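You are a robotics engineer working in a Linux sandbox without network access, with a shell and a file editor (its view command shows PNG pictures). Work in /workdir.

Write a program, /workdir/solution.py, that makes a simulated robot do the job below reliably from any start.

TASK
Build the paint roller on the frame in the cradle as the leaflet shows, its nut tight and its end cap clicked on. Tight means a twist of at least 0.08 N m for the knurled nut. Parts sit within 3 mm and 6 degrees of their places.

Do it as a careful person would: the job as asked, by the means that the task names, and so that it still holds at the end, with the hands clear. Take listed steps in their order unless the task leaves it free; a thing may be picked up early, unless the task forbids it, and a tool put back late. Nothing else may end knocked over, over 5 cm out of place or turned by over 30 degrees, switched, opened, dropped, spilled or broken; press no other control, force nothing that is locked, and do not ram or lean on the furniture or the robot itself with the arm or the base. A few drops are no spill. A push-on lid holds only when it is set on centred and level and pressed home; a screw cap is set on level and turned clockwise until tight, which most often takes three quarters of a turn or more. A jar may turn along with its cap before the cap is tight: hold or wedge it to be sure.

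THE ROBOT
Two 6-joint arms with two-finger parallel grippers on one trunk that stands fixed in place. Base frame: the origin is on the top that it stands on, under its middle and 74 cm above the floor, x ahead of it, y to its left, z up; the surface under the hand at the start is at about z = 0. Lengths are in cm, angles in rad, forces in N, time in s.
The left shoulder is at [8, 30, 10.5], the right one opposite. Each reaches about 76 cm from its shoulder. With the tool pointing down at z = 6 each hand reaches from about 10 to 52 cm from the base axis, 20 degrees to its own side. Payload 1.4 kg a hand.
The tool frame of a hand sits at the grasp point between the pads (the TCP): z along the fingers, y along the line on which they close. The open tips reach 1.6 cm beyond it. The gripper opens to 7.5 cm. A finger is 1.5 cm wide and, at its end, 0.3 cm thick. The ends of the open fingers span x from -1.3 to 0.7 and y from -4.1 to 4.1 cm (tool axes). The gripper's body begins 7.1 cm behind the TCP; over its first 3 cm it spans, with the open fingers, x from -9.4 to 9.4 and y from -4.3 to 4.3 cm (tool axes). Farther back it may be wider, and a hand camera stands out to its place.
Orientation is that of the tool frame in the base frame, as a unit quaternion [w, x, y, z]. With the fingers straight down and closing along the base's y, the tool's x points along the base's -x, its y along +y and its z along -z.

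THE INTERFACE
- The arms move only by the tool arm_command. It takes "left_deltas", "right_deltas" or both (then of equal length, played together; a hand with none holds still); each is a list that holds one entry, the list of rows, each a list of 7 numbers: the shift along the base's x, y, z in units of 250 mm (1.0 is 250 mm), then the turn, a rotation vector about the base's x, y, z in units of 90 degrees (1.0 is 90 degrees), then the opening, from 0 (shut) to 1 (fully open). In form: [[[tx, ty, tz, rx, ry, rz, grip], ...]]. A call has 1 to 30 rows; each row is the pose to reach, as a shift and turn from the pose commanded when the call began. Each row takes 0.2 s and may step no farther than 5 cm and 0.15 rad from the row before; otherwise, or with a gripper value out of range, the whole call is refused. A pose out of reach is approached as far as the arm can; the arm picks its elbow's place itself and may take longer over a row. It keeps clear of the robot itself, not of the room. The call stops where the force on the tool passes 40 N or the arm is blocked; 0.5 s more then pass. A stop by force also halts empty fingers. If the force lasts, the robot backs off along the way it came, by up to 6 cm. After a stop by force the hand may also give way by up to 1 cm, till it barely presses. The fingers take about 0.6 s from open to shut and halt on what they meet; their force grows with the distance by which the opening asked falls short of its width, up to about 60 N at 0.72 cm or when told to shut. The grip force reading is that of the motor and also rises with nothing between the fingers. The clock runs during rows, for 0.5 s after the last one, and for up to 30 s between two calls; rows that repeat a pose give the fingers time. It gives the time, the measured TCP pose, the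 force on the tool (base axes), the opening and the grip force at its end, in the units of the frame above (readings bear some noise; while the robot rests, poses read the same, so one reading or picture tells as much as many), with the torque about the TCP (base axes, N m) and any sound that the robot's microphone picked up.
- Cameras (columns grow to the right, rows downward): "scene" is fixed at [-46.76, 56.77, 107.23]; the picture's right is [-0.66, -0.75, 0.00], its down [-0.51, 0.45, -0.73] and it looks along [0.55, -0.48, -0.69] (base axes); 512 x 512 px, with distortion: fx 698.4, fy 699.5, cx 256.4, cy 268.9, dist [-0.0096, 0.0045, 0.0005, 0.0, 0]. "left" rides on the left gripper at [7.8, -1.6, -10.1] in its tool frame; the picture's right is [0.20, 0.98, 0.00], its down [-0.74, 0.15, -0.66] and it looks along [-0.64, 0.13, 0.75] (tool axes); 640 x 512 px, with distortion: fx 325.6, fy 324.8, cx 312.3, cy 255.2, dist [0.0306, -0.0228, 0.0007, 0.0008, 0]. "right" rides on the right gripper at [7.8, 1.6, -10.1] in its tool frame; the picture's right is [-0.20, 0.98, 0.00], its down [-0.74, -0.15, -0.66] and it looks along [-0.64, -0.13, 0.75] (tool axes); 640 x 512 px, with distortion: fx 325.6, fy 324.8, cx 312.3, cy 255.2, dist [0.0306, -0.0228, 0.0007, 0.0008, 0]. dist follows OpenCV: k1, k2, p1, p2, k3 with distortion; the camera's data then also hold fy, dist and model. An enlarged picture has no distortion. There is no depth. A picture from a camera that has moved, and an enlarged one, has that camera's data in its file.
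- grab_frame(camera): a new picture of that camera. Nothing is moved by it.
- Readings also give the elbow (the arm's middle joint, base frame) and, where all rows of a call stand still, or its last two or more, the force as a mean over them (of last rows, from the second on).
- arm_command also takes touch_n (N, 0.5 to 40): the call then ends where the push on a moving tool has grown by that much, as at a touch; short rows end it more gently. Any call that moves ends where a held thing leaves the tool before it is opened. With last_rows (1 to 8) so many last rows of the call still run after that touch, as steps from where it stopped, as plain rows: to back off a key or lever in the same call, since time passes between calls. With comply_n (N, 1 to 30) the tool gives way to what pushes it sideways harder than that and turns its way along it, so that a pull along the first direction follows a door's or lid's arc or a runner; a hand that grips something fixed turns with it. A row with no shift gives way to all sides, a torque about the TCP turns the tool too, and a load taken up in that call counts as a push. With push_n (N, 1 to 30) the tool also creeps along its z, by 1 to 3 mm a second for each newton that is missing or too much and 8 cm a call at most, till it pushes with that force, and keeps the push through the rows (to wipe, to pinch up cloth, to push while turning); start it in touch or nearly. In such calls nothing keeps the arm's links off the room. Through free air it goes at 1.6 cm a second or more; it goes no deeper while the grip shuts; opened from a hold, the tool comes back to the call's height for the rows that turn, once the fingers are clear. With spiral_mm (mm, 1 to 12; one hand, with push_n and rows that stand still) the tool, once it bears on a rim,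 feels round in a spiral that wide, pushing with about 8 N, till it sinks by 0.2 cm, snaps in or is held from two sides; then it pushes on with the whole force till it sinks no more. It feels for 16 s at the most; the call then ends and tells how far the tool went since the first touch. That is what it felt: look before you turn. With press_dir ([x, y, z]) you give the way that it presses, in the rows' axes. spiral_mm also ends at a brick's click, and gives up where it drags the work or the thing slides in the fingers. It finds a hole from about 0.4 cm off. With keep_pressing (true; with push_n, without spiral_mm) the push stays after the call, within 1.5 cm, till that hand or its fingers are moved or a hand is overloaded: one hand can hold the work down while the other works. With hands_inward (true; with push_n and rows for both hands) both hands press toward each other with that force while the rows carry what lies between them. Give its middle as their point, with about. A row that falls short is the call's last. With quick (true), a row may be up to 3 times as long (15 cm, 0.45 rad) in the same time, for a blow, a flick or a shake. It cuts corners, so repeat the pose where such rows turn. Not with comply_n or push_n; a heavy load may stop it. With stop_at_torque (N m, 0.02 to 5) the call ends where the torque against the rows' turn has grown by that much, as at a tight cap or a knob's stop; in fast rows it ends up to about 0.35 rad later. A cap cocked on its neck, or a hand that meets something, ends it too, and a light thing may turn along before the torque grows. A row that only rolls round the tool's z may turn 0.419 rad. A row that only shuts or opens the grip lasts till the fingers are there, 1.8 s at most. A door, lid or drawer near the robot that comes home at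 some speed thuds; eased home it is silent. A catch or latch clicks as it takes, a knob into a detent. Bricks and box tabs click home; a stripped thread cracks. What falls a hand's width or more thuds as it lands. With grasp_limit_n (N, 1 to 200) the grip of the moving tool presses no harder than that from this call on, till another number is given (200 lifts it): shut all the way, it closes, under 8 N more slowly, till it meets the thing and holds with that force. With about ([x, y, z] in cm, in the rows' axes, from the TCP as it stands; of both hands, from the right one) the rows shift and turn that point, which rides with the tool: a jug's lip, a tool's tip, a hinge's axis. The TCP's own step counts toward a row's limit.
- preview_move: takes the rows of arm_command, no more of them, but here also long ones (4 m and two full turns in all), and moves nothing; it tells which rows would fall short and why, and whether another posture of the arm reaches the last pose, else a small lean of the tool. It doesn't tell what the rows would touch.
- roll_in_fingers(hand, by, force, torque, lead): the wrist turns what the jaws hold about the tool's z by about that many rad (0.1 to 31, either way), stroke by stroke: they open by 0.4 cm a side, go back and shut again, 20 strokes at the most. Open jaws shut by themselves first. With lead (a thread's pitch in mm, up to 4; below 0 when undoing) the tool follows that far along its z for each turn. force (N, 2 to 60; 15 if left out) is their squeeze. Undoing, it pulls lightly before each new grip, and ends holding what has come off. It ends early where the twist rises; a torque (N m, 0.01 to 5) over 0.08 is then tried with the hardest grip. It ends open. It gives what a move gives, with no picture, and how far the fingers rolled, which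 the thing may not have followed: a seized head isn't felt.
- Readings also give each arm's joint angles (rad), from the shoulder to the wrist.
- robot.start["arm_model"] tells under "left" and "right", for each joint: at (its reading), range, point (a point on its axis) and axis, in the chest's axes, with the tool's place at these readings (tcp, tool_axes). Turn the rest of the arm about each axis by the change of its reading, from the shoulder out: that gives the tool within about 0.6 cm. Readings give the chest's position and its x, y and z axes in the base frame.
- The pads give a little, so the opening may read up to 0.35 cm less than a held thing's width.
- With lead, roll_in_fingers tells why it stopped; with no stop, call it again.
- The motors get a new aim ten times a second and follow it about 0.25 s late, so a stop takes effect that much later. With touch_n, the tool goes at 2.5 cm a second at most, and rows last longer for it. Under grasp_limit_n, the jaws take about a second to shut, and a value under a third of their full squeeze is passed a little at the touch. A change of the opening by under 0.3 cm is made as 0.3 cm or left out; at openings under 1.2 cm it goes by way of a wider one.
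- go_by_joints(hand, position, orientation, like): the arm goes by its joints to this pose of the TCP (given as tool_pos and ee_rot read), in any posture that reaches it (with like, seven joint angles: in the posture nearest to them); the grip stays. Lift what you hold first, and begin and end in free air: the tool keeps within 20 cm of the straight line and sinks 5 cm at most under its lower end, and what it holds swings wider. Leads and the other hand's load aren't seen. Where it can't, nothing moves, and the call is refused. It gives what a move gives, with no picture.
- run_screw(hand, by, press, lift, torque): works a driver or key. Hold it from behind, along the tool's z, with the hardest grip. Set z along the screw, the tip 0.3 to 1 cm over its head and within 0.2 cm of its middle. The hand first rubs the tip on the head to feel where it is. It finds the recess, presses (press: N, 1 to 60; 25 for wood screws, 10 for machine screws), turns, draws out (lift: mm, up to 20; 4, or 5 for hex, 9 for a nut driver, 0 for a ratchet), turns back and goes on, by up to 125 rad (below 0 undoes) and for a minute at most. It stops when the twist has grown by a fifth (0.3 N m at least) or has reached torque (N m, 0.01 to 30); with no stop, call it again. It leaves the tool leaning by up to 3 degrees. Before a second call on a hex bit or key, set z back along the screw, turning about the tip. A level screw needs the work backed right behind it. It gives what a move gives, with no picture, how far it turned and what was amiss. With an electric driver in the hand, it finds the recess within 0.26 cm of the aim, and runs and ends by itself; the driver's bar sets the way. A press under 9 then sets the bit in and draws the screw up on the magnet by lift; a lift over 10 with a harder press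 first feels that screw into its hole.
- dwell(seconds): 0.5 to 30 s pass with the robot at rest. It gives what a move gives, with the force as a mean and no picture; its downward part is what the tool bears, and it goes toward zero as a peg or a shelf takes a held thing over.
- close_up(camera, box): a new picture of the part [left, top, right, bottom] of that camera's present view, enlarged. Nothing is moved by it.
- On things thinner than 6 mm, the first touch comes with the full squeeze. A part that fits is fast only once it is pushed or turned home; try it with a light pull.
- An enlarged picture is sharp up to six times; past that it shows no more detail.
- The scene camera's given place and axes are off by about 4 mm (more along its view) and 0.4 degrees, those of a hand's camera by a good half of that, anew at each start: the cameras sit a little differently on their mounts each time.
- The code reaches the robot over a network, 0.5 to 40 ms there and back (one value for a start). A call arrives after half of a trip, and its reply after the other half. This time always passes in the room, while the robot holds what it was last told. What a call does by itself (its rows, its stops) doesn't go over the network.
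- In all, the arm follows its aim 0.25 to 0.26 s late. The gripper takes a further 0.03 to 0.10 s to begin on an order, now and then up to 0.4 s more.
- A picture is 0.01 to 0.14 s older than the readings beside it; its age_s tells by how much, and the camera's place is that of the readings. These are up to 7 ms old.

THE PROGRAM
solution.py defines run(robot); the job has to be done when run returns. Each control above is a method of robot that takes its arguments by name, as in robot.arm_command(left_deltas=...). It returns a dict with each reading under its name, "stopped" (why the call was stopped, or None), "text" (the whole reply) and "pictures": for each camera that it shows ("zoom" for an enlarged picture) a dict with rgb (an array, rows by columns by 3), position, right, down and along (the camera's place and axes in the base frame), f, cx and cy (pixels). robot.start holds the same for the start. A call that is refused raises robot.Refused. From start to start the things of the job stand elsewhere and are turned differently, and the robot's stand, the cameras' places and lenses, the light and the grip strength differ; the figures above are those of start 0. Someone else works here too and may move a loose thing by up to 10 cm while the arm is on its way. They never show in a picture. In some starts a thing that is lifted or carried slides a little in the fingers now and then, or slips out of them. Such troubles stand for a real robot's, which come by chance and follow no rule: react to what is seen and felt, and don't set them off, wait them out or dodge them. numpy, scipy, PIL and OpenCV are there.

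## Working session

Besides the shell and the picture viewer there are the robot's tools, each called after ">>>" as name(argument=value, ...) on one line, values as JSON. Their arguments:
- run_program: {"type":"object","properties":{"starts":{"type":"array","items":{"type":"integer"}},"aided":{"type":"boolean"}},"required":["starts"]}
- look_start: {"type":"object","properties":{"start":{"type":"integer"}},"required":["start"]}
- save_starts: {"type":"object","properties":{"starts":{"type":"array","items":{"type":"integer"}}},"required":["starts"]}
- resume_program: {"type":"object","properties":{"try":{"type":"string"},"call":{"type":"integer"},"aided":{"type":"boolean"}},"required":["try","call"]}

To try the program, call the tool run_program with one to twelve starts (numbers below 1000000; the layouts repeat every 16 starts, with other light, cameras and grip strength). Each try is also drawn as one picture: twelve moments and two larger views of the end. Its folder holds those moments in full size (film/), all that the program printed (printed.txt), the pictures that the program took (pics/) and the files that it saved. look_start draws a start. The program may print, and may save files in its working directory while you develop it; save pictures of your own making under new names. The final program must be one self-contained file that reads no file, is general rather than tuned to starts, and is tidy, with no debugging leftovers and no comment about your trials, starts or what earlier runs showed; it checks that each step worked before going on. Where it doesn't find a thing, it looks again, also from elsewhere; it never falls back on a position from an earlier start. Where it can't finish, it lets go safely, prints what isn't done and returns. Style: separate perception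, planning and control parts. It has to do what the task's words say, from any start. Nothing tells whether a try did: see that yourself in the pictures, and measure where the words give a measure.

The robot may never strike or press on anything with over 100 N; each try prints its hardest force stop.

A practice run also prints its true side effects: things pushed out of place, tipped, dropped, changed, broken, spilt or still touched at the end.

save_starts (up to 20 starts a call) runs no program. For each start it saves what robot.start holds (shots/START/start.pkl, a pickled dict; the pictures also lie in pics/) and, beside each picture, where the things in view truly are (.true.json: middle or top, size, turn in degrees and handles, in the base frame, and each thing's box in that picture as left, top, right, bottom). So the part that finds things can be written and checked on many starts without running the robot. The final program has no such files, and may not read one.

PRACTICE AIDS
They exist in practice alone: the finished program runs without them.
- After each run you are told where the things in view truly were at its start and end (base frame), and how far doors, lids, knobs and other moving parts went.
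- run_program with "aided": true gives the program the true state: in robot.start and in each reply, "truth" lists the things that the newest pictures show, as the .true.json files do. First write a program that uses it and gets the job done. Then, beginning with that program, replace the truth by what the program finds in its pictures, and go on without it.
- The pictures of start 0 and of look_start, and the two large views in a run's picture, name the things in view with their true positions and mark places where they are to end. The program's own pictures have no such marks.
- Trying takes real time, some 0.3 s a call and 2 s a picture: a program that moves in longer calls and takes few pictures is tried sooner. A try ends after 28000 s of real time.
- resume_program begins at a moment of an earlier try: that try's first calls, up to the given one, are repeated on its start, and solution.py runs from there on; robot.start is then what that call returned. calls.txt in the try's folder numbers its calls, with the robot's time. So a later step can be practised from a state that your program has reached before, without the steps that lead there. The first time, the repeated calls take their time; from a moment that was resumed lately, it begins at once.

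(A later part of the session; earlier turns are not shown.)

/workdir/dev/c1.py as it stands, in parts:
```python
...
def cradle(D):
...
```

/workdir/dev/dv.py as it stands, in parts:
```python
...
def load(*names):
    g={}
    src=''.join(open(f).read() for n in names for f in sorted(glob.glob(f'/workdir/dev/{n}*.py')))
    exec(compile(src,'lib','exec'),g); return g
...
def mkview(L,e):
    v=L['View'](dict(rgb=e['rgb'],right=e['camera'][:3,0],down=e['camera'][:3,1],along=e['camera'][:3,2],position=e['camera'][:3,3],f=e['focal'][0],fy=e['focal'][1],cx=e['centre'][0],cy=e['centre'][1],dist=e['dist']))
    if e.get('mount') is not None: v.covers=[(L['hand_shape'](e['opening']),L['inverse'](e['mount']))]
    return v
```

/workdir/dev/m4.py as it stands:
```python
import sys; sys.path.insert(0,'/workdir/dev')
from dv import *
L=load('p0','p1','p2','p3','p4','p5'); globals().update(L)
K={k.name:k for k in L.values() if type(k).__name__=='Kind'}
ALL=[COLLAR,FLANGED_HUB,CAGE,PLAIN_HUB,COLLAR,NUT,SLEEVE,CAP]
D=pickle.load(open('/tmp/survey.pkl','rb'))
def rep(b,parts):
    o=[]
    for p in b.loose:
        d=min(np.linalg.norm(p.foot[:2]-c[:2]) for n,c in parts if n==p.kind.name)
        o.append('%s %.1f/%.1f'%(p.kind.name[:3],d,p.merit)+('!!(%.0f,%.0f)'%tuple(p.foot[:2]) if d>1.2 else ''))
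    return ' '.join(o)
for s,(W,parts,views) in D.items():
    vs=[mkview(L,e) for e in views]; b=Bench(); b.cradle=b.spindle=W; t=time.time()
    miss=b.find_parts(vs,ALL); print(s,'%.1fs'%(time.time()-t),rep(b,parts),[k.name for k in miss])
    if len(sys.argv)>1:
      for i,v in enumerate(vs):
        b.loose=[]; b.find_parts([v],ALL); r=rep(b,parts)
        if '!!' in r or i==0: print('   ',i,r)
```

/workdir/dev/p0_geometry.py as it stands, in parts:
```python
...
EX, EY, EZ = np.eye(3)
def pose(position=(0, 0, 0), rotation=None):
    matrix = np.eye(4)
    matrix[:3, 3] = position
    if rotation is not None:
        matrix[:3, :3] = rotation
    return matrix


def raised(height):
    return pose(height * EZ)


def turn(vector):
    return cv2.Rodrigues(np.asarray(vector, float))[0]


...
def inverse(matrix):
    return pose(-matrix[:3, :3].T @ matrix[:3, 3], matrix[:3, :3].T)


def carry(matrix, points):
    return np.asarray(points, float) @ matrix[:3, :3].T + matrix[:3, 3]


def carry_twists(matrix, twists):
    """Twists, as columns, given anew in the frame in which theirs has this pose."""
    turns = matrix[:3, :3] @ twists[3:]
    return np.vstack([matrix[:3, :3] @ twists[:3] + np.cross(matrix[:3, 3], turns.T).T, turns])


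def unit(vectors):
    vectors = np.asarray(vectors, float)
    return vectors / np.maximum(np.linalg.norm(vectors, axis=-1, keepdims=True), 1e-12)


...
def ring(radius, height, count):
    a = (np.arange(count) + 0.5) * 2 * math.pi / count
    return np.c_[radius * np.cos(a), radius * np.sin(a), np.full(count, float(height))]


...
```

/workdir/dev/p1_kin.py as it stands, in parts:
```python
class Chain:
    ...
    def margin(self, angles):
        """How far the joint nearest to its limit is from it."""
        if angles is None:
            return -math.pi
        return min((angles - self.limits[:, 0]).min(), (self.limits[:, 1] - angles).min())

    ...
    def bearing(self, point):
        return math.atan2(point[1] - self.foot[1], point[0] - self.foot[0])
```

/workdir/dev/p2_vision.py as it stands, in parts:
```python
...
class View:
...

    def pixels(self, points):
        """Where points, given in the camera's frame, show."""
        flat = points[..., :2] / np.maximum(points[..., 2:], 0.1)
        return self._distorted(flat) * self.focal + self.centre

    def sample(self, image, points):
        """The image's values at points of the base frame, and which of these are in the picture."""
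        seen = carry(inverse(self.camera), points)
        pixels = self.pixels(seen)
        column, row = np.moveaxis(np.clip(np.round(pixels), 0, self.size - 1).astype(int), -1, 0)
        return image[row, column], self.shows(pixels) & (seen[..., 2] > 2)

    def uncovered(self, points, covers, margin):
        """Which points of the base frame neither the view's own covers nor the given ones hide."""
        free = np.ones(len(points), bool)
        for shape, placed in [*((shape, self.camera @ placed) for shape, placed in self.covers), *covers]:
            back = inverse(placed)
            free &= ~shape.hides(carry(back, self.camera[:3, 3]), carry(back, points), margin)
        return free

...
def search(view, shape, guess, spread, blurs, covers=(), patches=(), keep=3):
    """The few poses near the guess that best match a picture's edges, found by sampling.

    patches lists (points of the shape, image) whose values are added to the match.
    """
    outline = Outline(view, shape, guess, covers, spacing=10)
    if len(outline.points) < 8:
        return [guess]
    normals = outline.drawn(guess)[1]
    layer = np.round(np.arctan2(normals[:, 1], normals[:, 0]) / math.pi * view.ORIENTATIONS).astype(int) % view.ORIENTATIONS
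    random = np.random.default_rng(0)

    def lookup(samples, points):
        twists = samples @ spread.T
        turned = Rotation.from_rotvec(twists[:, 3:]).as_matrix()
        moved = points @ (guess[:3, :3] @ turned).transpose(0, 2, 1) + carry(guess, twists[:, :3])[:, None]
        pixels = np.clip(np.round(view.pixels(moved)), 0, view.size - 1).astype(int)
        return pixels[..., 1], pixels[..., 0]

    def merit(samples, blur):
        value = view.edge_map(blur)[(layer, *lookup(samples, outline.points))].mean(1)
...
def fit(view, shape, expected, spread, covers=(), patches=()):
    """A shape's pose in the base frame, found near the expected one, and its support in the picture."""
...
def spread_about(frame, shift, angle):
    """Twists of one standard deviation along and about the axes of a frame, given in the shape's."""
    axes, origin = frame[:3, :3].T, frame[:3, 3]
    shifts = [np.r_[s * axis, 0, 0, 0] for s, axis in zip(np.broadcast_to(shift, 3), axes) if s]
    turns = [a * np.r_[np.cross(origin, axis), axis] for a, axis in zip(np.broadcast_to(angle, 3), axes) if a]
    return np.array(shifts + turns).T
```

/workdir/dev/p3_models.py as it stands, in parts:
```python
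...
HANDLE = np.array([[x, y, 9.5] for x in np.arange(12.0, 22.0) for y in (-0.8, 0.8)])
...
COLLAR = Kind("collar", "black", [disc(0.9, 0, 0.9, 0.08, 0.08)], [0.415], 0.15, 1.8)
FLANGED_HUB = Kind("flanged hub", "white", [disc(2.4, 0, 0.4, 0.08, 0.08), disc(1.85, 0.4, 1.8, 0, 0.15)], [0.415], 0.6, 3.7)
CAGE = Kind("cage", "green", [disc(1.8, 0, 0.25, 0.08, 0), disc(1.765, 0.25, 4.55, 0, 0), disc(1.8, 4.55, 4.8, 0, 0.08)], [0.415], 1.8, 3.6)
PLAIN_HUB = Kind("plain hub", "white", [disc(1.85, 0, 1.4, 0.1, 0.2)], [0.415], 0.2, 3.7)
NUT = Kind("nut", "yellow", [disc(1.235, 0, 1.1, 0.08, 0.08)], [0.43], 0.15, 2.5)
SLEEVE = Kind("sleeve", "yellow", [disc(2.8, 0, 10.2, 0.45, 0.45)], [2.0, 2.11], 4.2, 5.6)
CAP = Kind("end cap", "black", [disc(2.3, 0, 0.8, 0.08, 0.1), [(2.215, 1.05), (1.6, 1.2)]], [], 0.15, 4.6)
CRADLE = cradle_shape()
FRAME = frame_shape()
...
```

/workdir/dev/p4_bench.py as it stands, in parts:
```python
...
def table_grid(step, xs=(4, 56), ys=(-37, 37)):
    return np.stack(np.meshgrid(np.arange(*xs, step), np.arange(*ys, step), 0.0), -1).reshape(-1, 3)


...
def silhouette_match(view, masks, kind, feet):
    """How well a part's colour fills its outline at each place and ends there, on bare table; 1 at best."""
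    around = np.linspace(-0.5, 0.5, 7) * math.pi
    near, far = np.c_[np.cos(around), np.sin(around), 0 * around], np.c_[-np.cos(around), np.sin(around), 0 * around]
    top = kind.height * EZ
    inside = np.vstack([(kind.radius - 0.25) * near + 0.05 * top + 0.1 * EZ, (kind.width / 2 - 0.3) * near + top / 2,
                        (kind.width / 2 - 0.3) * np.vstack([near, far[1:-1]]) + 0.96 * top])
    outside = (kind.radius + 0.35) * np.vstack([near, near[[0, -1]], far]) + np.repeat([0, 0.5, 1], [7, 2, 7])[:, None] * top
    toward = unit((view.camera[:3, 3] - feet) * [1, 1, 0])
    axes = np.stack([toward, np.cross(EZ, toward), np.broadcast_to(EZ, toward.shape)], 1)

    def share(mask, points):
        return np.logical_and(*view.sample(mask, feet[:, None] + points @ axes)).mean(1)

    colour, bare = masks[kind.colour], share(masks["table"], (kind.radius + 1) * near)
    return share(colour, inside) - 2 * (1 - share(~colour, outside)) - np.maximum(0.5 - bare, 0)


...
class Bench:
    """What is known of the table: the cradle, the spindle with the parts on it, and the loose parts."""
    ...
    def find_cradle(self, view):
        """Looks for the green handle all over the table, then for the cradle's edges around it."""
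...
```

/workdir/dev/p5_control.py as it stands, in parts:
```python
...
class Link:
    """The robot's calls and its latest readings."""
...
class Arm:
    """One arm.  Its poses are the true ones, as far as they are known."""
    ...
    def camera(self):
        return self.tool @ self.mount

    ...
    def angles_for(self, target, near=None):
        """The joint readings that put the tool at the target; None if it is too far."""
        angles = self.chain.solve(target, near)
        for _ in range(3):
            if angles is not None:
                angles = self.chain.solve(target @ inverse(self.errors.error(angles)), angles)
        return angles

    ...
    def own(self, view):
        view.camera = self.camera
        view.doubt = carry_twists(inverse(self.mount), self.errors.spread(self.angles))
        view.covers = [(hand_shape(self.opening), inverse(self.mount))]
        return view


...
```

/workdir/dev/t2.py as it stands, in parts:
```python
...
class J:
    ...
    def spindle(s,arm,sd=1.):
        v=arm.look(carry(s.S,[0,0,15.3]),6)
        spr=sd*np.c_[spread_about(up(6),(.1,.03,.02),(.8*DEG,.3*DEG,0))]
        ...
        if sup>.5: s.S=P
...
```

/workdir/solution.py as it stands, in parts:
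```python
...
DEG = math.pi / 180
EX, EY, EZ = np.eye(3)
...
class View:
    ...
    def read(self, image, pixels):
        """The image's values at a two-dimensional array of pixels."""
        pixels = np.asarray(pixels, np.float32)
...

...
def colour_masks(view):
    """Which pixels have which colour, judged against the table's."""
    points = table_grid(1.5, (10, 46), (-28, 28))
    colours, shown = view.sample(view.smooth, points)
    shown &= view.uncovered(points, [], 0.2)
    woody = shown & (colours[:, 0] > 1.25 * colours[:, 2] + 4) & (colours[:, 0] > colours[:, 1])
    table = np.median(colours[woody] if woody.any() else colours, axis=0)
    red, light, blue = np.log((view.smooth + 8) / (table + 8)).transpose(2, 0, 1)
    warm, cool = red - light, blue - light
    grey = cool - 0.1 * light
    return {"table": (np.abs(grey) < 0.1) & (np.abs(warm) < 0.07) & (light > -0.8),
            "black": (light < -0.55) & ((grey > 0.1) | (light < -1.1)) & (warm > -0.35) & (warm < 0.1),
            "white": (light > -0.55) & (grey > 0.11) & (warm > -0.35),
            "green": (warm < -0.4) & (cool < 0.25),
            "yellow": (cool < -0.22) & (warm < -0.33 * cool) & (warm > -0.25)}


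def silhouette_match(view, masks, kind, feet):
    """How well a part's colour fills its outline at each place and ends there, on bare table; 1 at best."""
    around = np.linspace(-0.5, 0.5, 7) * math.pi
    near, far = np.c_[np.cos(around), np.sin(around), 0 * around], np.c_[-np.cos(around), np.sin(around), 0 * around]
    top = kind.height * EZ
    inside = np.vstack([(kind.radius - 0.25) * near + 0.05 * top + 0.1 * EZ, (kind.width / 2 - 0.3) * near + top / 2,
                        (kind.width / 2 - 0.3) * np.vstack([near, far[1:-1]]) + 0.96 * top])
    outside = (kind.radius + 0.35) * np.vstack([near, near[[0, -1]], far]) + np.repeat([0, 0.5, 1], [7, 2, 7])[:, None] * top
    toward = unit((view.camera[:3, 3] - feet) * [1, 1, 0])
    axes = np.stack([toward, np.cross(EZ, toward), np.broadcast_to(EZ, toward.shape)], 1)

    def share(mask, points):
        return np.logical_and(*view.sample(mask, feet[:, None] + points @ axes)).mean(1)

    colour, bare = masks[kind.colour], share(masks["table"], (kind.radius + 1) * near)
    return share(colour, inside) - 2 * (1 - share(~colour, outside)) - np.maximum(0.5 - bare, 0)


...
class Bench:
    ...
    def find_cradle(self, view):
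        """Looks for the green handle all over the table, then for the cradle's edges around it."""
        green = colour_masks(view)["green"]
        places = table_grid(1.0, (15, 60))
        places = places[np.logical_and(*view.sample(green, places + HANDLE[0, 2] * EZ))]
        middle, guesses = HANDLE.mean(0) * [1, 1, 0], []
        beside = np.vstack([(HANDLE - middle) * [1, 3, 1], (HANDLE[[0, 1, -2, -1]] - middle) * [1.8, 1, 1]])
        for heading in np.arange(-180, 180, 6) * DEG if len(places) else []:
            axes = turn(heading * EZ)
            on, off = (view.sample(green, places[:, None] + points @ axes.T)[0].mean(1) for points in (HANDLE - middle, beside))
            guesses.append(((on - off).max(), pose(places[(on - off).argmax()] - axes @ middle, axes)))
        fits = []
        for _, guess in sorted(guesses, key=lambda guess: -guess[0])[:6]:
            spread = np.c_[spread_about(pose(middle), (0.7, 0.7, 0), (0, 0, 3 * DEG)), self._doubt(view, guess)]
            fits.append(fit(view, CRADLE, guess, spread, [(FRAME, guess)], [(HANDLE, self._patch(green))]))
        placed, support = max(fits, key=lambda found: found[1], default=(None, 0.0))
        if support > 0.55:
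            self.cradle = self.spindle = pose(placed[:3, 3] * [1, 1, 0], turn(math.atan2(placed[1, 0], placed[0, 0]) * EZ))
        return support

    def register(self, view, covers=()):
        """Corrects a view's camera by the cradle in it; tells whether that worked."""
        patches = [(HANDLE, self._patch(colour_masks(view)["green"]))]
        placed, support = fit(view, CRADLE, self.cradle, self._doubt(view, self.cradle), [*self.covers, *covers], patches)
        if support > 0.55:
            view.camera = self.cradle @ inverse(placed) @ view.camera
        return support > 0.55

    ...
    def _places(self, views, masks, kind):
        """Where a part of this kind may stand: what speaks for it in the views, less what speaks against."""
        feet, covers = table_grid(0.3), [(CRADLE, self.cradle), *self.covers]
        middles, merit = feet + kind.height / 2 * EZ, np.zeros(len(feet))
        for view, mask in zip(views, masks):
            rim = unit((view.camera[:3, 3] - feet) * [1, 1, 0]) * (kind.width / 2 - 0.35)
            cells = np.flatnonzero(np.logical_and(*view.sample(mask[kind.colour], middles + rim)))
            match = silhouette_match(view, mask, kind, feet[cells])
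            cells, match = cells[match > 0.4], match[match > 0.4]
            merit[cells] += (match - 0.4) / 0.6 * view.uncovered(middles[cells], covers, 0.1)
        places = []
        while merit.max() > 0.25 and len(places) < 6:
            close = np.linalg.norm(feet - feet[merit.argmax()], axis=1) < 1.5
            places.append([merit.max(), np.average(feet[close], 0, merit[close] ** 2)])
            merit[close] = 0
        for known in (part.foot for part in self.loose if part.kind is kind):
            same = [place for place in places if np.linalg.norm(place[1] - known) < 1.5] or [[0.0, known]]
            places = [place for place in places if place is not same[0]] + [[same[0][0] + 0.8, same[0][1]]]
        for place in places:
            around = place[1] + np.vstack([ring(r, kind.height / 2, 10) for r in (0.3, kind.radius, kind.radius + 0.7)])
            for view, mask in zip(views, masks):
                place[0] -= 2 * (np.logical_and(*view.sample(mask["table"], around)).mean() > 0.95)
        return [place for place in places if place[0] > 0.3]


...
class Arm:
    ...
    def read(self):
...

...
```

```bash
cd /workdir
python3 - <<'E'
import re
f='/workdir/dev/p4_bench.py'; s=open(f).read()
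old=s[s.index("    inside = np.vstack([(kind.radius - 0.25)"):s.index("    outside = (kind.radius + 0.35)")]
new='''    core = kind.width / 2 - max(0.3, 0.1 * kind.width)
    front = np.vstack([(core + kind.radius - kind.width / 2) * near + 0.05 * top + 0.1 * EZ, core * near + top / 2])
    lid = core * np.vstack([near, far[1:-1]]) + 0.96 * top
'''
s=s.replace(old,new)
s=s.replace("    return share(colour, inside) - 2 * (1 - share(~colour, outside)) - np.maximum(0.5 - bare, 0)",
"    filled = (share(colour, front) + share(colour | ~masks[\"table\"], lid)) / 2\n    return filled - 2 * (1 - share(~colour, outside)) - np.maximum(0.5 - bare, 0)")
open(f,'w').write(s)
E
python3 dev/m4.py 1
cat > dev/m5.py <<'E'
import sys; sys.path.insert(0,'/workdir/dev')
from dv import *
L=load('p0','p1','p2','p3','p4'); globals().update(L)
D=pickle.load(open('/tmp/survey.pkl','rb'))
for s,(W,parts,views) in D.items():
    o=[]
    for i,e in enumerate(views[:4]):
        v=mkview(L,dict(e,camera=e['camera0'])); v.doubt=e['doubt']; b=Bench(); t=time.time(); sup=b.find_cradle(v)
        o.append('%s %.2f %s'%('H' if e['mount'] is not None else 'S',sup,'-' if b.cradle is None else np.r_[(b.cradle-W)[:2,3],b.cradle[1,0]/DEG].round(1)))
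    print(s,' | '.join(o),'%.1fs'%(time.time()-t))
E
python3 dev/m5.py; awk '/^def run/,0' runs/017_start7/solution.py | cut -c1-240
```

```text
16 1.2s nut 0.0/7.9 fla 0.3/7.8 col 0.1/7.5 end 0.1/7.4 col 0.1/4.9 sle 0.3/4.8 cag 0.1/3.0 pla 0.1/3.0 []
    0 col 0.1/1.0 col 0.2/1.0 fla 0.3/1.0 cag 0.1/1.0 pla 0.1/1.0 nut 0.1/1.0 end 0.1/0.9 sle 31.0/0.4!!(56,10)
    1 nut 0.1/1.0 sle 0.2/1.0 end 0.3/1.0 col 0.5/0.8 col 18.6/0.6!!(55,1) fla 0.4/0.4
    2 col 0.2/1.0 fla 0.2/1.0 nut 0.1/1.0 sle 1.1/1.0 end 0.1/1.0 col 18.5/0.6!!(54,1) cag 33.0/0.5!!(24,33) pla 49.8/0.3!!(36,34)
    3 fla 0.3/1.0 cag 0.1/1.0 pla 0.1/1.0 nut 0.1/1.0 end 0.2/0.9 sle 31.0/0.4!!(56,10) col 12.5/0.4!!(29,25) col 18.2/0.3!!(55,3)
    4 col 0.1/1.0 pla 0.1/1.0 nut 0.1/1.0 end 0.2/1.0 col 18.0/0.9!!(54,2) fla 0.4/0.6 sle 30.4/0.4!!(55,10)
    5 col 0.0/1.0 end 0.1/1.0 col 17.8/0.6!!(54,12) fla 0.5/0.6 pla 31.8/0.5!!(24,-37)
    6 col 0.0/1.0 end 0.2/0.7 col 18.7/0.5!!(55,1) pla 29.9/0.4!!(18,-37) sle 30.6/0.4!!(56,10)
    7 col 0.0/1.0 col 18.7/0.6!!(55,1) sle 30.5/0.4!!(55,10)
    8 col 0.1/1.0 fla 0.3/1.0 cag 0.1/1.0 nut 0.1/1.0 end 0.1/1.0 sle 0.8/0.8 col 18.6/0.7!!(54,0) pla 29.8/0.5!!(4,21)
    9 col 0.0/1.0 fla 0.3/1.0 nut 0.1/1.0 sle 0.5/1.0 col 19.2/0.6!!(54,-1) end 46.7/0.6!!(27,35)
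    11 fla 0.4/1.0 col 0.1/0.9 col 18.8/0.6!!(55,1)
17 1.2s col 0.0/8.8 cag 0.0/7.1 nut 0.1/7.0 pla 0.0/5.3 fla 0.4/4.9 sle 0.2/4.1 end 0.2/4.0 col 0.1/3.2 []
    0 col 0.1/1.0 col 0.0/1.0 fla 0.4/1.0 cag 0.1/1.0 nut 0.1/1.0 sle 0.3/1.0 end 0.2/1.0 pla 0.3/0.7
    1 col 0.2/1.0 cag 0.3/1.0 pla 0.1/1.0 col 19.6/0.6!!(56,2) sle 42.3/0.4!!(56,7) nut 0.9/0.3
    2 fla 0.3/1.0 sle 0.9/1.0 end 0.4/1.0 nut 0.2/0.9 cag 0.1/0.9 col 0.3/0.8 col 19.6/0.5!!(56,2)
    4 col 0.0/1.0 col 0.1/1.0 cag 0.2/1.0 pla 0.1/1.0 sle 42.5/0.4!!(55,7) fla 52.6/0.3!!(5,-20) nut 0.2/0.3
    5 col 0.1/1.0 pla 0.1/1.0 nut 0.0/1.0 col 19.0/0.8!!(56,3) sle 42.6/0.3!!(56,7)
    6 col 0.1/1.0 nut 0.2/0.7 col 20.3/0.5!!(56,1) fla 63.2/0.3!!(19,-36) pla 47.4/0.3!!(32,-37)
    7 col 0.0/1.0 col 20.3/0.5!!(56,1)
    8 cag 0.1/1.0 nut 0.3/1.0 sle 1.0/1.0 end 0.2/1.0 fla 0.5/0.9 pla 0.0/0.8 col 20.0/0.6!!(55,1) col 0.2/0.6
    9 col 0.1/1.0 fla 0.4/1.0 cag 0.0/1.0 nut 0.2/1.0 pla 0.0/0.6 col 21.3/0.6!!(40,34) end 34.9/0.5!!(27,36)
    10 nut 0.4/0.9 fla 1.0/0.8 cag 25.3/0.6!!(25,34) pla 17.9/0.6!!(20,24)
18 1.5s col 0.1/7.5 fla 0.1/7.4 cag 0.0/6.3 col 0.1/6.0 pla 0.1/5.9 sle 0.3/3.1 end 0.1/2.9 nut 0.1/1.0 []
    0 col 0.0/1.0 col 0.1/1.0 fla 0.3/1.0 cag 0.1/1.0 pla 0.1/1.0 nut 0.1/1.0 sle 0.4/0.9 end 61.3/0.4!!(36,35)
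    1 cag 0.1/1.0 col 0.1/0.8 pla 17.6/0.8!!(46,-12) fla 0.9/0.6 col 5.7/0.6!!(14,-4) end 29.5/0.4!!(48,3)
    2 col 0.1/1.0 col 0.2/1.0 fla 0.2/1.0 end 0.1/1.0 pla 0.1/0.9 cag 24.2/0.6!!(23,33)
    3 col 0.1/1.0 col 0.1/1.0 cag 0.1/1.0 pla 0.1/1.0 end 15.0/0.8!!(26,-32) sle 0.4/0.8 fla 24.1/0.4!!(15,-2)
    4 fla 0.5/1.0 cag 0.1/1.0 sle 0.3/1.0 end 0.6/1.0 col 0.1/0.9 col 29.0/0.8!!(47,2) pla 25.0/0.4!!(7,-21)
    5 col 0.1/1.0 fla 0.4/1.0 cag 0.1/1.0 pla 0.1/1.0 col 29.5/0.6!!(47,3) sle 42.9/0.4!!(50,14)
    6 col 0.1/1.0 cag 0.3/0.6 col 28.7/0.5!!(47,1) pla 0.7/0.5 sle 43.3/0.4!!(51,13) fla 32.1/0.3!!(16,-36)
    7 sle 43.2/0.4!!(51,13)
    8 col 0.1/1.0 col 0.3/1.0 fla 0.2/1.0 pla 0.0/1.0 end 15.2/0.6!!(46,-12) cag 0.6/0.6
    9 col 0.2/1.0 fla 0.3/1.0 cag 0.2/1.0 pla 0.1/1.0 col 19.1/0.7!!(30,35) end 63.2/0.5!!(26,36) sle 43.1/0.4!!(50,14)
    10 col 0.0/1.0 col 19.9/0.6!!(31,34) cag 26.7/0.6!!(20,34) fla 0.2/0.5 end 62.9/0.4!!(27,36)
    11 fla 0.1/1.0 end 0.1/1.0 col 29.1/0.3!!(48,-13)
19 1.3s nut 0.1/10.4 end 0.1/6.9 cag 0.1/6.7 fla 0.3/6.3 col 0.0/5.9 col 0.1/5.7 pla 0.1/2.9 sle 0.1/2.8 []
    0 col 0.1/1.0 col 0.1/1.0 fla 0.3/1.0 cag 0.1/1.0 pla 0.0/1.0 end 0.2/1.0 nut 0.2/0.9 sle 0.3/0.9
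    2 col 0.3/1.0 nut 0.2/1.0 sle 0.9/1.0 end 0.1/1.0 fla 16.5/0.8!!(51,13) cag 0.3/0.8 col 54.9/0.6!!(38,33)
    5 col 0.1/1.0 col 0.0/1.0 fla 0.3/1.0 nut 0.1/1.0 end 0.2/1.0 pla 31.6/0.4!!(26,-37)
    6 col 0.0/1.0 nut 0.4/0.7 col 33.7/0.4!!(52,2)
    8 fla 0.6/1.0 cag 0.1/1.0 nut 0.2/1.0 sle 0.5/1.0 end 0.1/1.0 col 21.4/0.6!!(53,-14) col 54.5/0.6!!(35,34) pla 41.6/0.5!!(51,9)
    9 cag 0.2/1.0 nut 0.2/1.0 end 0.1/1.0 col 22.8/0.7!!(53,-12) fla 0.6/0.7 col 24.6/0.6!!(53,-9)
    10 cag 0.2/1.0 nut 0.1/1.0 pla 20.1/0.9!!(19,11) fla 0.3/0.8 col 54.3/0.6!!(32,35) end 53.0/0.6!!(25,35) col 27.7/0.5!!(17,10)
    11 nut 0.1/1.0 col 31.4/0.6!!(52,-0)
20 1.4s cag 0.1/7.6 fla 0.2/7.4 nut 0.1/5.1 sle 0.1/4.7 col 0.1/4.7 pla 0.1/4.4 col 0.2/4.0 end 0.4/3.7 []
    0 col 0.1/1.0 fla 0.3/1.0 pla 0.1/1.0 nut 0.1/1.0 end 0.1/1.0 cag 0.1/0.9 col 16.8/0.5!!(23,37)
    2 col 0.2/1.0 nut 0.2/1.0 fla 0.3/0.8 pla 0.4/0.8 col 0.2/0.7 end 64.1/0.7!!(25,36) cag 27.0/0.4!!(24,32)
    4 fla 0.2/1.0 cag 0.3/1.0 sle 0.1/1.0 pla 0.2/0.9 end 0.8/0.9 col 35.7/0.6!!(55,2)
    5 col 0.3/1.0 cag 0.3/1.0 col 35.7/0.9!!(55,3) nut 0.1/0.9 sle 0.2/0.8 pla 40.8/0.5!!(27,-37)
    6 cag 0.1/1.0 nut 0.1/0.9 end 0.1/0.8 col 20.8/0.5!!(52,-29) pla 39.0/0.3!!(17,-37)
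    7 cag 0.0/1.0 col 19.7/0.4!!(37,34)
    8 nut 0.2/1.0 fla 0.3/0.9 pla 0.1/0.9 sle 0.3/0.8 cag 0.2/0.7 col 26.1/0.6!!(54,-16) col 36.4/0.5!!(55,1) end 64.8/0.4!!(36,35)
    9 col 0.0/1.0 cag 0.1/1.0 fla 0.3/0.9 sle 0.6/0.9 end 64.3/0.6!!(24,36) col 16.8/0.6!!(32,35)
    10 col 0.0/1.0 fla 0.4/0.8 col 21.4/0.6!!(40,34) pla 0.4/0.4 sle 29.4/0.4!!(56,-4)
    11 col 21.2/0.5!!(53,-31) col 21.4/0.4!!(53,-29)
21 1.3s pla 0.1/9.1 col 0.1/8.1 cag 0.1/6.9 col 0.1/6.7 sle 0.3/5.7 nut 0.0/5.5 fla 0.2/4.9 end 0.0/3.1 []
    0 col 0.1/1.0 col 0.1/1.0 fla 0.2/1.0 cag 0.2/1.0 pla 0.2/1.0 sle 0.3/1.0 nut 0.2/0.9 end 62.5/0.8!!(24,37)
    1 col 0.1/1.0 pla 0.1/1.0 nut 0.1/1.0 fla 0.1/0.9 col 0.1/0.9 end 28.6/0.4!!(55,1)
    3 col 0.1/1.0 pla 0.2/1.0 nut 0.1/1.0 sle 0.3/1.0 fla 0.3/0.9 col 17.9/0.7!!(24,35) end 58.8/0.5!!(37,35)
    4 col 0.1/1.0 pla 0.0/1.0 col 0.1/0.9 end 0.2/0.8 fla 0.3/0.6 cag 1.3/0.5!!(39,-9) sle 35.1/0.4!!(55,10)
    5 col 0.1/1.0 col 0.1/1.0 pla 0.1/1.0 cag 0.2/0.8 fla 43.6/0.4!!(26,-37) sle 35.7/0.3!!(56,10)
    6 col 0.2/1.0 pla 0.0/1.0 col 27.8/0.4!!(55,1) fla 27.9/0.3!!(38,-10)
    7 pla 0.0/1.0 col 28.2/0.5!!(55,1)
    8 fla 0.2/1.0 cag 0.1/1.0 col 0.2/0.9 col 0.3/0.9 nut 0.1/0.9 sle 1.0/0.9 pla 39.7/0.6!!(4,21) end 58.2/0.4!!(38,34)
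    9 col 0.1/1.0 cag 0.2/1.0 nut 0.1/1.0 sle 0.6/1.0 end 0.2/1.0 col 29.0/0.6!!(54,-8) fla 27.2/0.6!!(41,8)
    10 cag 0.1/1.0 sle 0.5/0.9 pla 0.5/0.7 end 60.6/0.7!!(28,36) col 13.6/0.5!!(32,35) col 29.1/0.4!!(54,-8)
    11 cag 0.1/1.0 end 0.1/1.0 pla 0.1/0.9 col 27.6/0.5!!(55,2)
22 1.3s col 0.1/10.1 nut 0.1/7.3 col 0.1/7.3 fla 0.1/7.3 pla 0.2/5.8 end 0.1/4.9 cag 0.1/2.9 sle 0.9/2.0 []
    0 col 0.1/1.0 cag 0.0/1.0 pla 0.2/1.0 end 0.1/1.0 col 9.6/0.7!!(55,15) nut 0.6/0.5 fla 45.7/0.3!!(4,-21)
    1 col 0.3/1.0 fla 0.2/1.0 pla 0.1/1.0 end 0.1/1.0 nut 0.0/0.9 col 18.8/0.7!!(54,2)
    3 col 0.1/1.0 fla 0.2/1.0 cag 0.1/1.0 end 0.1/1.0 nut 0.6/0.5 col 9.5/0.4!!(55,15) pla 23.5/0.3!!(5,-21)
    5 col 0.1/1.0 col 0.1/1.0 fla 0.1/1.0 pla 0.1/1.0 nut 0.1/1.0 end 39.8/0.4!!(55,4)
    6 col 0.1/1.0 pla 0.4/0.9 fla 53.6/0.4!!(19,-36) col 18.0/0.3!!(54,3)
    7 col 0.0/1.0 nut 0.8/0.5 col 18.7/0.4!!(54,2)
    8 col 0.1/1.0 fla 0.5/1.0 nut 0.3/1.0 sle 0.9/1.0 end 0.1/1.0 col 0.3/0.9 pla 48.0/0.6!!(4,21) cag 14.8/0.3!!(39,33)
    9 col 0.1/1.0 fla 0.3/1.0 cag 0.5/1.0 nut 0.1/1.0 col 0.0/0.9 end 34.9/0.5!!(32,36)
    10 col 0.1/1.0 nut 0.1/1.0 fla 0.2/0.9 col 0.0/0.9 cag 9.0/0.6!!(30,34)
    11 col 0.1/1.0 nut 0.1/1.0 col 19.6/0.5!!(54,1)
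23 1.3s col 0.1/9.2 pla 0.1/8.9 nut 0.1/7.8 cag 0.1/7.7 col 0.1/7.3 end 0.1/5.9 fla 0.1/3.8 sle 0.3/3.1 []
    0 col 0.1/1.0 col 0.1/1.0 fla 0.1/1.0 cag 0.2/1.0 pla 0.1/1.0 nut 0.1/1.0 end 0.2/1.0 sle 1.1/0.4
    1 col 0.1/1.0 cag 0.2/1.0 end 0.3/1.0 pla 13.1/0.6!!(53,-12) col 16.1/0.6!!(54,2) nut 0.1/0.5 fla 0.6/0.5
    3 col 0.0/1.0 col 0.1/1.0 fla 0.0/1.0 cag 0.2/1.0 pla 0.1/1.0 nut 0.1/1.0 end 41.5/0.8!!(20,18)
    4 col 0.2/1.0 cag 0.2/1.0 pla 0.1/1.0 end 0.2/1.0 nut 0.1/0.9 col 15.9/0.9!!(54,2) fla 28.0/0.4!!(4,-20) sle 37.8/0.4!!(55,10)
    5 col 0.2/1.0 cag 0.1/1.0 nut 0.1/1.0 end 0.3/1.0 col 0.0/0.9 fla 30.4/0.7!!(39,-11) pla 30.9/0.4!!(23,-37) sle 37.8/0.4!!(55,10)
    6 col 0.1/1.0 cag 0.1/1.0 nut 0.2/1.0 end 0.1/1.0 pla 0.3/0.6 sle 38.3/0.4!!(56,10) col 16.4/0.4!!(54,2) fla 42.3/0.3!!(16,-36)
    7 col 0.0/1.0 col 16.3/0.4!!(54,2) sle 38.2/0.4!!(56,10)
    8 col 0.1/1.0 fla 0.2/1.0 cag 0.3/1.0 pla 0.1/1.0 nut 0.2/1.0 sle 0.6/0.9 col 13.5/0.7!!(52,-16) end 58.0/0.4!!(40,35)
    9 col 0.1/1.0 col 0.1/1.0 pla 0.1/1.0 nut 0.3/1.0 sle 0.6/1.0 cag 46.9/0.5!!(29,35) end 29.5/0.5!!(54,-7)
    10 pla 0.1/1.0 cag 46.0/0.6!!(26,34) col 17.3/0.5!!(53,-8) col 16.6/0.5!!(54,1) sle 0.5/0.5
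16 S 0.86 [ 0.5  0.3 -0.1] | H 0.86 [-0.2  0.1 -1.2] | H 0.92 [-0.7  0.2  0.9] | S 0.82 [ 0.5  0.3 -0.1] 1.5s
17 S 0.89 [-0.5  0.5  0.2] | H 0.89 [-1.  -0.1 -2.1] | H 0.48 - | S 0.89 [-0.5  0.4  0.2] 1.5s
18 S 0.86 [-0.   0.8  0. ] | H 0.82 [ 1.   0.4 -0.3] | H 0.90 [-0.2 -0.3  1.9] | S 0.87 [-0.   0.8  0. ] 1.5s
19 S 0.87 [ 0.4  0.3 -0.2] | H 0.88 [-0.1  0.4  1.2] | H 0.91 [-1.1 -1.7  4.1] | S 0.84 [ 0.4  0.3 -0.2] 1.4s
20 S 0.66 [ 1.7 -0.4 -0.6] | H 0.41 - | H 0.58 [ 36.3   8.4 -37.1] | S 0.42 - 1.1s
21 S 0.91 [ 0.6  0.8 -0.1] | H 0.86 [ 0.3 -0.4  0.4] | H 0.88 [-1.3  0.8  2.3] | S 0.92 [ 0.6  0.8 -0.1] 1.2s
22 S 0.44 - | H 0.86 [-1.5 -0.2 -3. ] | H 0.65 [  9.3  24.6 -55.1] | S 0.43 - 1.7s
23 S 0.83 [-1.1  1.6  0.2] | H 0.84 [-0.3 -0.1 -0.6] | H 0.84 [ 0.7  0.1 -1.4] | S 0.82 [-1.1  1.6  0.2] 1.3s
def run(robot):
    j=J.load(robot,'/workdir/runs/015_start7/state_tight.pkl'); arm=j.arms[1]; o=j.arms[0]; N[0]=369
    arm.set_opening(4.5); j.held=None; j.stack.append((NUT,13.85)); arm.move(up(4)@arm.tool); j.sight(arm); j.spindle(arm)
    arm=j.pick(SLEEVE,25*DEG); o=j.arms[arm is j.arms[0]]; j.save('sleeve')
    T=j.over(arm,SPINDLE_TIP+2); q=arm.angles_for(T)
    j.go(arm,arm.tool_at(arm.chain.limited(q,3*DEG)),False); j.sight(arm); j.spindle(arm); j.inhand(arm,.1,1); j.rel(arm)
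    for i in range(2):
        arm.lower_to(j.over(arm,SPINDLE_TIP+.5)); j.sight(arm); m=j.rel(arm); say(tt(j,'sleeve','nut'))
    keep(o.look(),o,'x')
    for z in (14.5,13.3,12,10,8,6.2,5.3,5):
        say(arm.move(j.over(arm,z),.5,touch_n=12)); j.sight(arm); j.rel(arm); say(tt(j,'sleeve','nut','flange'))
    arm.set_opening(7.5); j.held=None; j.stack.append((SLEEVE,5.3))
    T=arm.tool; arm.move(up(19.5-T[2,3])@T); j.sight(arm); j.spindle(arm); say(tt(j,'sleeve','nut','flange'))
    arm=j.pick(CAP,16*DEG); o=j.arms[arm is j.arms[0]]
    j.align(arm); j.save('cap'); say(tt(j,'cap','nut'))
    keep(o.look(carry(j.S,[0,0,16]),9),o,'x')
    arm.lower_to(j.over(arm,SPINDLE_TIP+.5),1.1); j.sight(arm); j.inhand(arm,.1,1); m=j.rel(arm); say(tt(j,'cap','nut'))
    keep(o.look(carry(j.S,[0,0,16]),9),o,'x')
```

```bash
cd /workdir; cat > dev/m6.py <<'E'
import sys; sys.path.insert(0,'/workdir/dev')
from dv import *
L=load('p0','p1','p2','p3','p4','p5'); globals().update(L)
st,log=pickle.load(open('/workdir/runs/020_start16/log.pkl','rb'))
link=Link(type('R',(),dict(start=st))); arms=[Arm(link,h) for h in('left','right')]
print(arms[0].chain.limits.T/DEG)
W=pose([25,1,0]); G=table_grid(2,(4,56),(-36,37))
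def cover(stops):
    n=np.zeros(len(G),int)
    for arm,sg in zip(arms,(1,-1)):
        for p,tilt,roll in stops:
            p=np.array(p)*[1,sg,1]; T=pose(p,tool_axes(arm.chain.bearing(p),tilt*DEG)@turn(sg*roll*DEG*EZ))
            q=arm.angles_for(T)
            if sg==1: print(p,tilt,roll,'margin %.0f'%(arm.chain.margin(q)/DEG),(q/DEG).round())
            v=arm.own(arm.lens); v.camera=T@arm.mount
            n+=v.sample(v.rgb,G)[1]&v.uncovered(G,[(CRADLE,W),(FRAME,W)],.1)&(np.linalg.norm(G-v.camera[:3,3],axis=1)<50)
    print('\n'.join('%2d '%x+''.join(str(min(k,9)) if k else '.' for k in r[::-1]) for x,r in list(zip(range(4,56,2),n.reshape(37,-1).T))[::-1][::2]))
from importlib import reload
tool_axes=load('p0','p6')['tool_axes']
cover([((22,26,21),26,40),((16,14,21),26,0),((34,12,20),19,35),((24,36,21),24,100)])
cover([((22,7,22),22,-20),((36,22,20),19,0),((36,22,20),19,100),((16,38,21),26,60),((26,14,21),22,-90)])
E
python3 dev/m6.py
```

```text
[[-148.  -88.    2.  -88.    2. -118.]
 [ 173.  118.  175.   88.  178.  118.]]
[22 26 21] 26 40 margin 9 [ 27. -34. 110.  79.  96. -28.]
[16 14 21] 26 0 margin 12 [ 58. -28. 107.  76.  90.  -0.]
[34 12 20] 19 35 margin 14 [ 37.   6.  81.  74.  91. -31.]
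[24 36 21] 24 100 margin 9 [  2. -36. 114.  79.  98. -81.]
54 2222211111111111122111111111111122222
50 22222234433311111..111111333442222222
46 2222223344533343....33333454432222222
42 2222223334544344....44334554333222222
38 2222223333344443....44444433333222222
34 1222233334445543....23565444333222221
30 1112223344445554....46565444433222111
26 1111111133344444....564444333111.1111
22 1111111122444455....65544432211111111
18 1111111123334455555544432222211111111
14 1111111112232233222333222322111111111
10 .....111122211111222111112221111111..
 6 .........111111111.111111111.........
[22  7 22] 22 -20 margin 13 [52. -6. 88. 75. 89. 17.]
[36 22 20] 19 0 margin 14 [15.  3. 84. 74. 90. -0.]
[36 22 20] 19 100 margin 17 [ 25.  -8.  98.  71.  93. -91.]
[16 38 21] 26 60 margin 3 [-12. -42. 113.  85. 101. -35.]
[26 14 21] 22 -90 margin 15 [ 26. -19. 105.  73.  85.  78.]
54 1111123322233333345444433322232211111
50 112223444433444431.435444334444322211
46 3333244444444655....56654444444223333
42 3333234444455665....67755544444323333
38 3332334456666564....56656666544322333
34 1111334555555563....35655555553331111
30 1112224555544544....44454455554222111
26 1113334444553343....24433544444333111
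22 2222244444333222....32223334444432222
18 2222233433333211.....1123333344322222
14 11123322233221.........12233223332111
10 .....1.....111.........111...........
 6 .......................1.............
```

```bash
cd /workdir; mkdir -p old; cp dev/p*.py old/; cat > dev/p4_bench.py <<'E'


# ======================================================================================
# Perception: finding the cradle, the leaflet and the parts on the table
# ======================================================================================

def table_grid(step, xs=(4, 57), ys=(-37, 37)):
    return np.stack(np.meshgrid(np.arange(*xs, step), np.arange(*ys, step), 0.0), -1).reshape(-1, 3)


def colour_masks(view):
    """Which pixels have which colour, judged against the table's."""
    points = table_grid(1.5, (10, 46), (-28, 28))
    colours, shown = view.sample(view.smooth, points)
    shown &= view.uncovered(points, [], 0.2)
    woody = shown & (colours[:, 0] > 1.25 * colours[:, 2] + 4) & (colours[:, 0] > colours[:, 1])
    table = np.median(colours[woody] if woody.any() else colours, axis=0)
    red, light, blue = np.log((view.smooth + 8) / (table + 8)).transpose(2, 0, 1)
    warm, cool = red - light, blue - light
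    grey = cool - 0.1 * light
    return {"table": (np.abs(grey) < 0.1) & (np.abs(warm) < 0.07) & (light > -0.8),
            "black": (light < -0.55) & ((grey > 0.1) | (light < -1.1)) & (warm > -0.35) & (warm < 0.1),
            "white": (light > -0.55) & (grey > 0.11) & (warm > -0.35),
            "green": (warm < -0.4) & (cool < 0.25),
            "yellow": (cool < -0.22) & (warm < -0.33 * cool) & (warm > -0.25)}


def silhouette_match(view, masks, kind, feet):
    """How well a part's colour fills its outline at each place and ends there, on bare table; 1 at best."""
    around = np.linspace(-0.5, 0.5, 7) * math.pi
    near, far = np.c_[np.cos(around), np.sin(around), 0 * around], np.c_[-np.cos(around), np.sin(around), 0 * around]
    top, core = kind.height * EZ, kind.width / 2 - max(0.3, 0.1 * kind.width)
    front = np.vstack([(core + kind.radius - kind.width / 2) * near + 0.05 * top + 0.1 * EZ, core * near + top / 2])
    lid = core * np.vstack([near, far[1:-1]]) + 0.96 * top
    outside = (kind.radius + 0.35) * np.vstack([near, near[[0, -1]], far]) + np.repeat([0, 0.5, 1], [7, 2, 7])[:, None] * top
    toward = unit((view.camera[:3, 3] - feet) * [1, 1, 0])
    axes = np.stack([toward, np.cross(EZ, toward), np.broadcast_to(EZ, toward.shape)], 1)

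    def share(mask, points):
        return np.logical_and(*view.sample(mask, feet[:, None] + points @ axes)).mean(1)

    colour, bare = masks[kind.colour], share(masks["table"], (kind.radius + 1) * near)
    filled = (share(colour, front) + share(colour if kind.height < 2 else ~masks["table"], lid)) / 2
    return filled - 2 * (1 - share(~colour, outside)) - np.maximum(0.5 - bare, 0)


class Part:
    """A loose part and the place on the table under its middle."""

    def __init__(self, kind, foot):
        self.kind, self.foot = kind, foot


class Bench:
    """What is known of the table.

    cradle, spindle and leaflet are poses; stack lists the kind and height of each part on the spindle.
    """

    def __init__(self):
        self.cradle = self.spindle = self.leaflet = None
        self.cradle_support = 0.6
        self.stack, self.loose, self.empty_places = [], [], []

    @property
    def covers(self):
        return [(FRAME, self.cradle), *((kind.shape, self.spindle @ raised(height)) for kind, height in self.stack)]

    def find_cradle(self, view):
        """Looks for the green handle all over the table, then for the cradle's edges around it."""
        green = colour_masks(view)["green"]
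        places = table_grid(1.0, (15, 60))
        places = places[np.logical_and(*view.sample(green, places + HANDLE[0, 2] * EZ))]
        middle, guesses = HANDLE.mean(0) * [1, 1, 0], []
        beside = np.vstack([(HANDLE - middle) * [1, 3, 1], (HANDLE[[0, 1, -2, -1]] - middle) * [1.8, 1, 1]])
        for heading in np.arange(-180, 180, 6) * DEG if len(places) else []:
            axes = turn(heading * EZ)
            on, off = (view.sample(green, places[:, None] + points @ axes.T)[0].mean(1) for points in (HANDLE - middle, beside))
            guesses.append(((on - off).max(), pose(places[(on - off).argmax()] - axes @ middle, axes)))
        for _, guess in sorted(guesses, key=lambda guess: -guess[0])[:6]:
            spread = np.c_[spread_about(pose(middle), (0.7, 0.7, 0), (0, 0, 3 * DEG)), view.doubt_of(guess)]
            placed, support = fit(view, CRADLE, guess, spread, [(FRAME, guess)], [(HANDLE, green)])
            if support > self.cradle_support:
                self.cradle_support = support
                self.cradle = self.spindle = pose(placed[:3, 3] * [1, 1, 0], turn(math.atan2(placed[1, 0], placed[0, 0]) * EZ))

    def register(self, view):
        """Corrects a view's camera by the cradle in it; tells whether that worked."""
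        ends = carry(self.cradle, np.linspace(0, 23, 12)[:, None] * EX + EZ)
        if (view.sample(view.rgb, ends)[1] & view.uncovered(ends, [], 0)).mean() < 0.3:
            return False
        patches = [(HANDLE, colour_masks(view)["green"])]
        placed, support = fit(view, CRADLE, self.cradle, view.doubt_of(self.cradle), self.covers, patches)
        if support > 0.55:
            view.camera = self.cradle @ inverse(placed) @ view.camera
        return support > 0.55

    def find_leaflet(self, views):
        """The line beyond the cradle where the wood gives way to white; x points across it."""
        cells = table_grid(0.5, (30, 75), (-30, 30))
        white, wood = np.zeros((2, len(cells)))
        for view in views:
            masks, free = colour_masks(view), view.uncovered(cells, [(CRADLE, self.cradle), *self.covers], 0.2)
            white += free & np.logical_and(*view.sample(masks["white"], cells))
            wood += free & np.logical_and(*view.sample(masks["table"], cells))
        paper = (white - wood) / (white + wood + 1)

        def contrast(line):
            across = carry(inverse(line), cells)[:, 0]
            return paper[np.abs(across - 1.5) < 1.5].sum() - paper[np.abs(across + 1.5) < 1.5].sum()

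        self.leaflet = max((self.cradle @ pose(x * EX, turn(heading * EZ)) for x in np.arange(24, 45, 0.5)
                            for heading in np.arange(-20, 21, 2) * DEG), key=contrast)

    def find_parts(self, views, kinds, least_merit):
        """Brings the loose parts up to date and returns the kinds that are missing.

        kinds has one entry for each part that there should be.  One clear view gives a merit of 1.
        """
        masks = [colour_masks(view) for view in views]
        found = [(merit, Part(kind, foot)) for kind in dict.fromkeys(kinds) for merit, foot in self._places(views, masks, kind)]
        missing, self.loose = list(kinds), []
        for merit, part in sorted(found, key=lambda entry: -entry[0]):
            gaps = [np.linalg.norm(part.foot - other.foot) - other.kind.radius for other in self.loose]
            if merit > least_merit and part.kind in missing and min(gaps, default=math.inf) > part.kind.radius - 0.5:
                missing.remove(part.kind)
                self.loose.append(part)
        return missing

    def _places(self, views, masks, kind):
        """Where a part of this kind may stand: what speaks for it in the views, less what speaks against."""
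        feet, covers = table_grid(0.3), [(CRADLE, self.cradle), *self.covers]
        feet = feet[carry(inverse(self.leaflet), feet)[:, 0] < -kind.radius]
        middles, merit = feet + kind.height / 2 * EZ, np.zeros(len(feet))
        for view, mask in zip(views, masks):
            rim = unit((view.camera[:3, 3] - feet) * [1, 1, 0]) * (kind.width / 2 - 0.35)
            cells = np.flatnonzero(np.logical_and(*view.sample(mask[kind.colour], middles + rim)))
            match = silhouette_match(view, mask, kind, feet[cells])
            cells, match = cells[match > 0.4], match[match > 0.4]
            merit[cells] += (match - 0.4) / 0.6 * view.uncovered(middles[cells], covers, 0.1)
        places = []
        while merit.max() > 0.25 and len(places) < 6:
            close = np.linalg.norm(feet - feet[merit.argmax()], axis=1) < 1.5
            places.append([merit.max(), np.average(feet[close], 0, merit[close] ** 2)])
            merit[close] = 0
        for known in (part.foot for part in self.loose if part.kind is kind):
            same = [place for place in places if np.linalg.norm(place[1] - known) < 1.5] or [[0.0, known]]
            seen, foot = same[0]
            places = [place for place in places if place is not same[0]] + [[seen + 1.05, (known + seen * foot) / (1 + seen)]]
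        for place in places:
            around = place[1] + np.vstack([ring(r, kind.height / 2, 10) for r in (0.3, kind.radius, kind.radius + 0.7)])
            place[0] -= 2 * sum(np.logical_and(*view.sample(mask["table"], around)).mean() > 0.95 for view, mask in zip(views, masks))
            place[0] -= 0.5 * sum(part.kind is kind and np.linalg.norm(part.foot - place[1]) < 1.5 for part in self.empty_places)
        return places
E
python3 - <<'E'
f='/workdir/dev/p2_vision.py'; s=open(f).read()
s=s.replace('''    def pixels(self, points):
        """Where points, given''','''    def doubt_of(self, placed):
        """The camera's doubt as twists of a thing that has this pose in the base frame."""
        return carry_twists(inverse(placed) @ self.camera, self.doubt)

    def pixels(self, points):
        """Where points, given''')
s=s.replace('''    patches lists (points of the shape, image) whose values are added to the match.''','''    patches lists (points of the shape, mask): the match gains where these lie on the mask.''')
s=s.replace('''    random = np.random.default_rng(0)

    def lookup''','''    patches = [(points, 0.15 * cv2.GaussianBlur(mask.astype(np.float32), (0, 0), 2)) for points, mask in patches]
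    random = np.random.default_rng(0)

    def lookup''')
open(f,'w').write(s)
E
cat > dev/m4.py <<'E'
import sys; sys.path.insert(0,'/workdir/dev')
from dv import *
L=load('p0','p1','p2','p3','p4'); globals().update(L)
ALL=[COLLAR,FLANGED_HUB,CAGE,PLAIN_HUB,COLLAR,NUT,SLEEVE,CAP]
D=pickle.load(open('/tmp/survey.pkl','rb'))
def rep(b,parts,bad=False):
    o=[]
    for p in b.loose:
        d=min(np.linalg.norm(p.foot[:2]-c[:2]) for n,c in parts if n==p.kind.name)
        if not bad or d>1.2: o.append('%s %.1f'%(p.kind.name[:3],d)+('!!(%.0f,%.0f)'%tuple(p.foot[:2]) if d>1.2 else ''))
    return ' '.join(o)
for s,(W,parts,views) in D.items():
    vs=[mkview(L,e) for e in views]; b=Bench(); b.cradle=b.spindle=W; t=time.time(); b.find_leaflet(vs)
    lf=[t for t in json.load(open(glob.glob(f'/workdir/shots/{s-16}/pics/*scene*.true.json')[0])) if 'leaf' in t['name']][0] if 0 else None
    st,log=pickle.load(open(f'/workdir/runs/020_start{s}/log.pkl','rb')); lf=[t for t in st['truth'] if 'leaf' in t['name']][0]
    print(s,'leaflet %.1fs'%(time.time()-t),carry(inverse(b.leaflet),lf['centre'])[0].round(1),round(b.leaflet[1,0]/DEG-lf['yaw']-90,1),end=' ')
    miss=b.find_parts(vs,ALL,.3); print(rep(b,parts),[k.name for k in miss],end=' | ')
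    for i,v in enumerate(vs):
        b.loose=[]; b.find_parts([v],ALL,.85); print(len(b.loose),rep(b,parts,1),end='')
    print()
E
python3 dev/m4.py
```

```text
16 leaflet 0.8s 9.6 1.0 fla 0.3 col 0.1 nut 0.0 end 0.1 sle 0.3 col 0.1 cag 0.1 pla 0.1 [] | 7 3 4 5 4 2 1 1 5 4 3 2 
17 leaflet 0.7s 9.7 0.0 col 0.0 cag 0.0 nut 0.1 pla 0.1 fla 0.4 sle 0.2 end 0.2 col 0.1 [] | 7 3 5 6 4 3 1 1 5 4 0 1 
18 leaflet 0.7s 9.4 1.0 col 0.1 fla 0.1 cag 0.0 pla 0.1 col 0.1 sle 0.3 end 0.1 nut 0.1 [] | 7 1 5 4 5 4 1 0 4 4 1 2 
19 leaflet 0.6s 9.4 -1.0 nut 0.1 end 0.1 cag 0.1 fla 0.3 col 0.1 col 0.0 pla 0.1 sle 0.1 [] | 8 4 4 5 6 5 1 0 5 3 3 pla 20.0!!(19,11)1 
20 leaflet 0.6s 9.9 -1.0 cag 0.1 fla 0.2 nut 0.0 sle 0.1 pla 0.0 col 0.1 col 0.2 end 0.4 [] | 6 7 2 5 5 3 1 1 3 4 0 0 
21 leaflet 0.6s 9.6 -1.0 pla 0.1 col 0.1 cag 0.1 col 0.1 sle 0.3 nut 0.0 fla 0.2 end 0.0 [] | 7 4 6 5 2 3 2 1 5 5 2 2 
22 leaflet 0.6s 9.5 1.0 col 0.0 fla 0.1 col 0.1 nut 0.1 pla 0.2 end 0.1 cag 0.1 sle 0.9 [] | 4 4 5 4 3 5 2 1 5 5 4 2 
23 leaflet 0.6s 9.7 0.0 col 0.1 pla 0.1 cag 0.1 nut 0.1 col 0.1 end 0.2 fla 0.1 sle 0.3 [] | 7 3 7 6 4 5 4 1 6 5 1 3 
```

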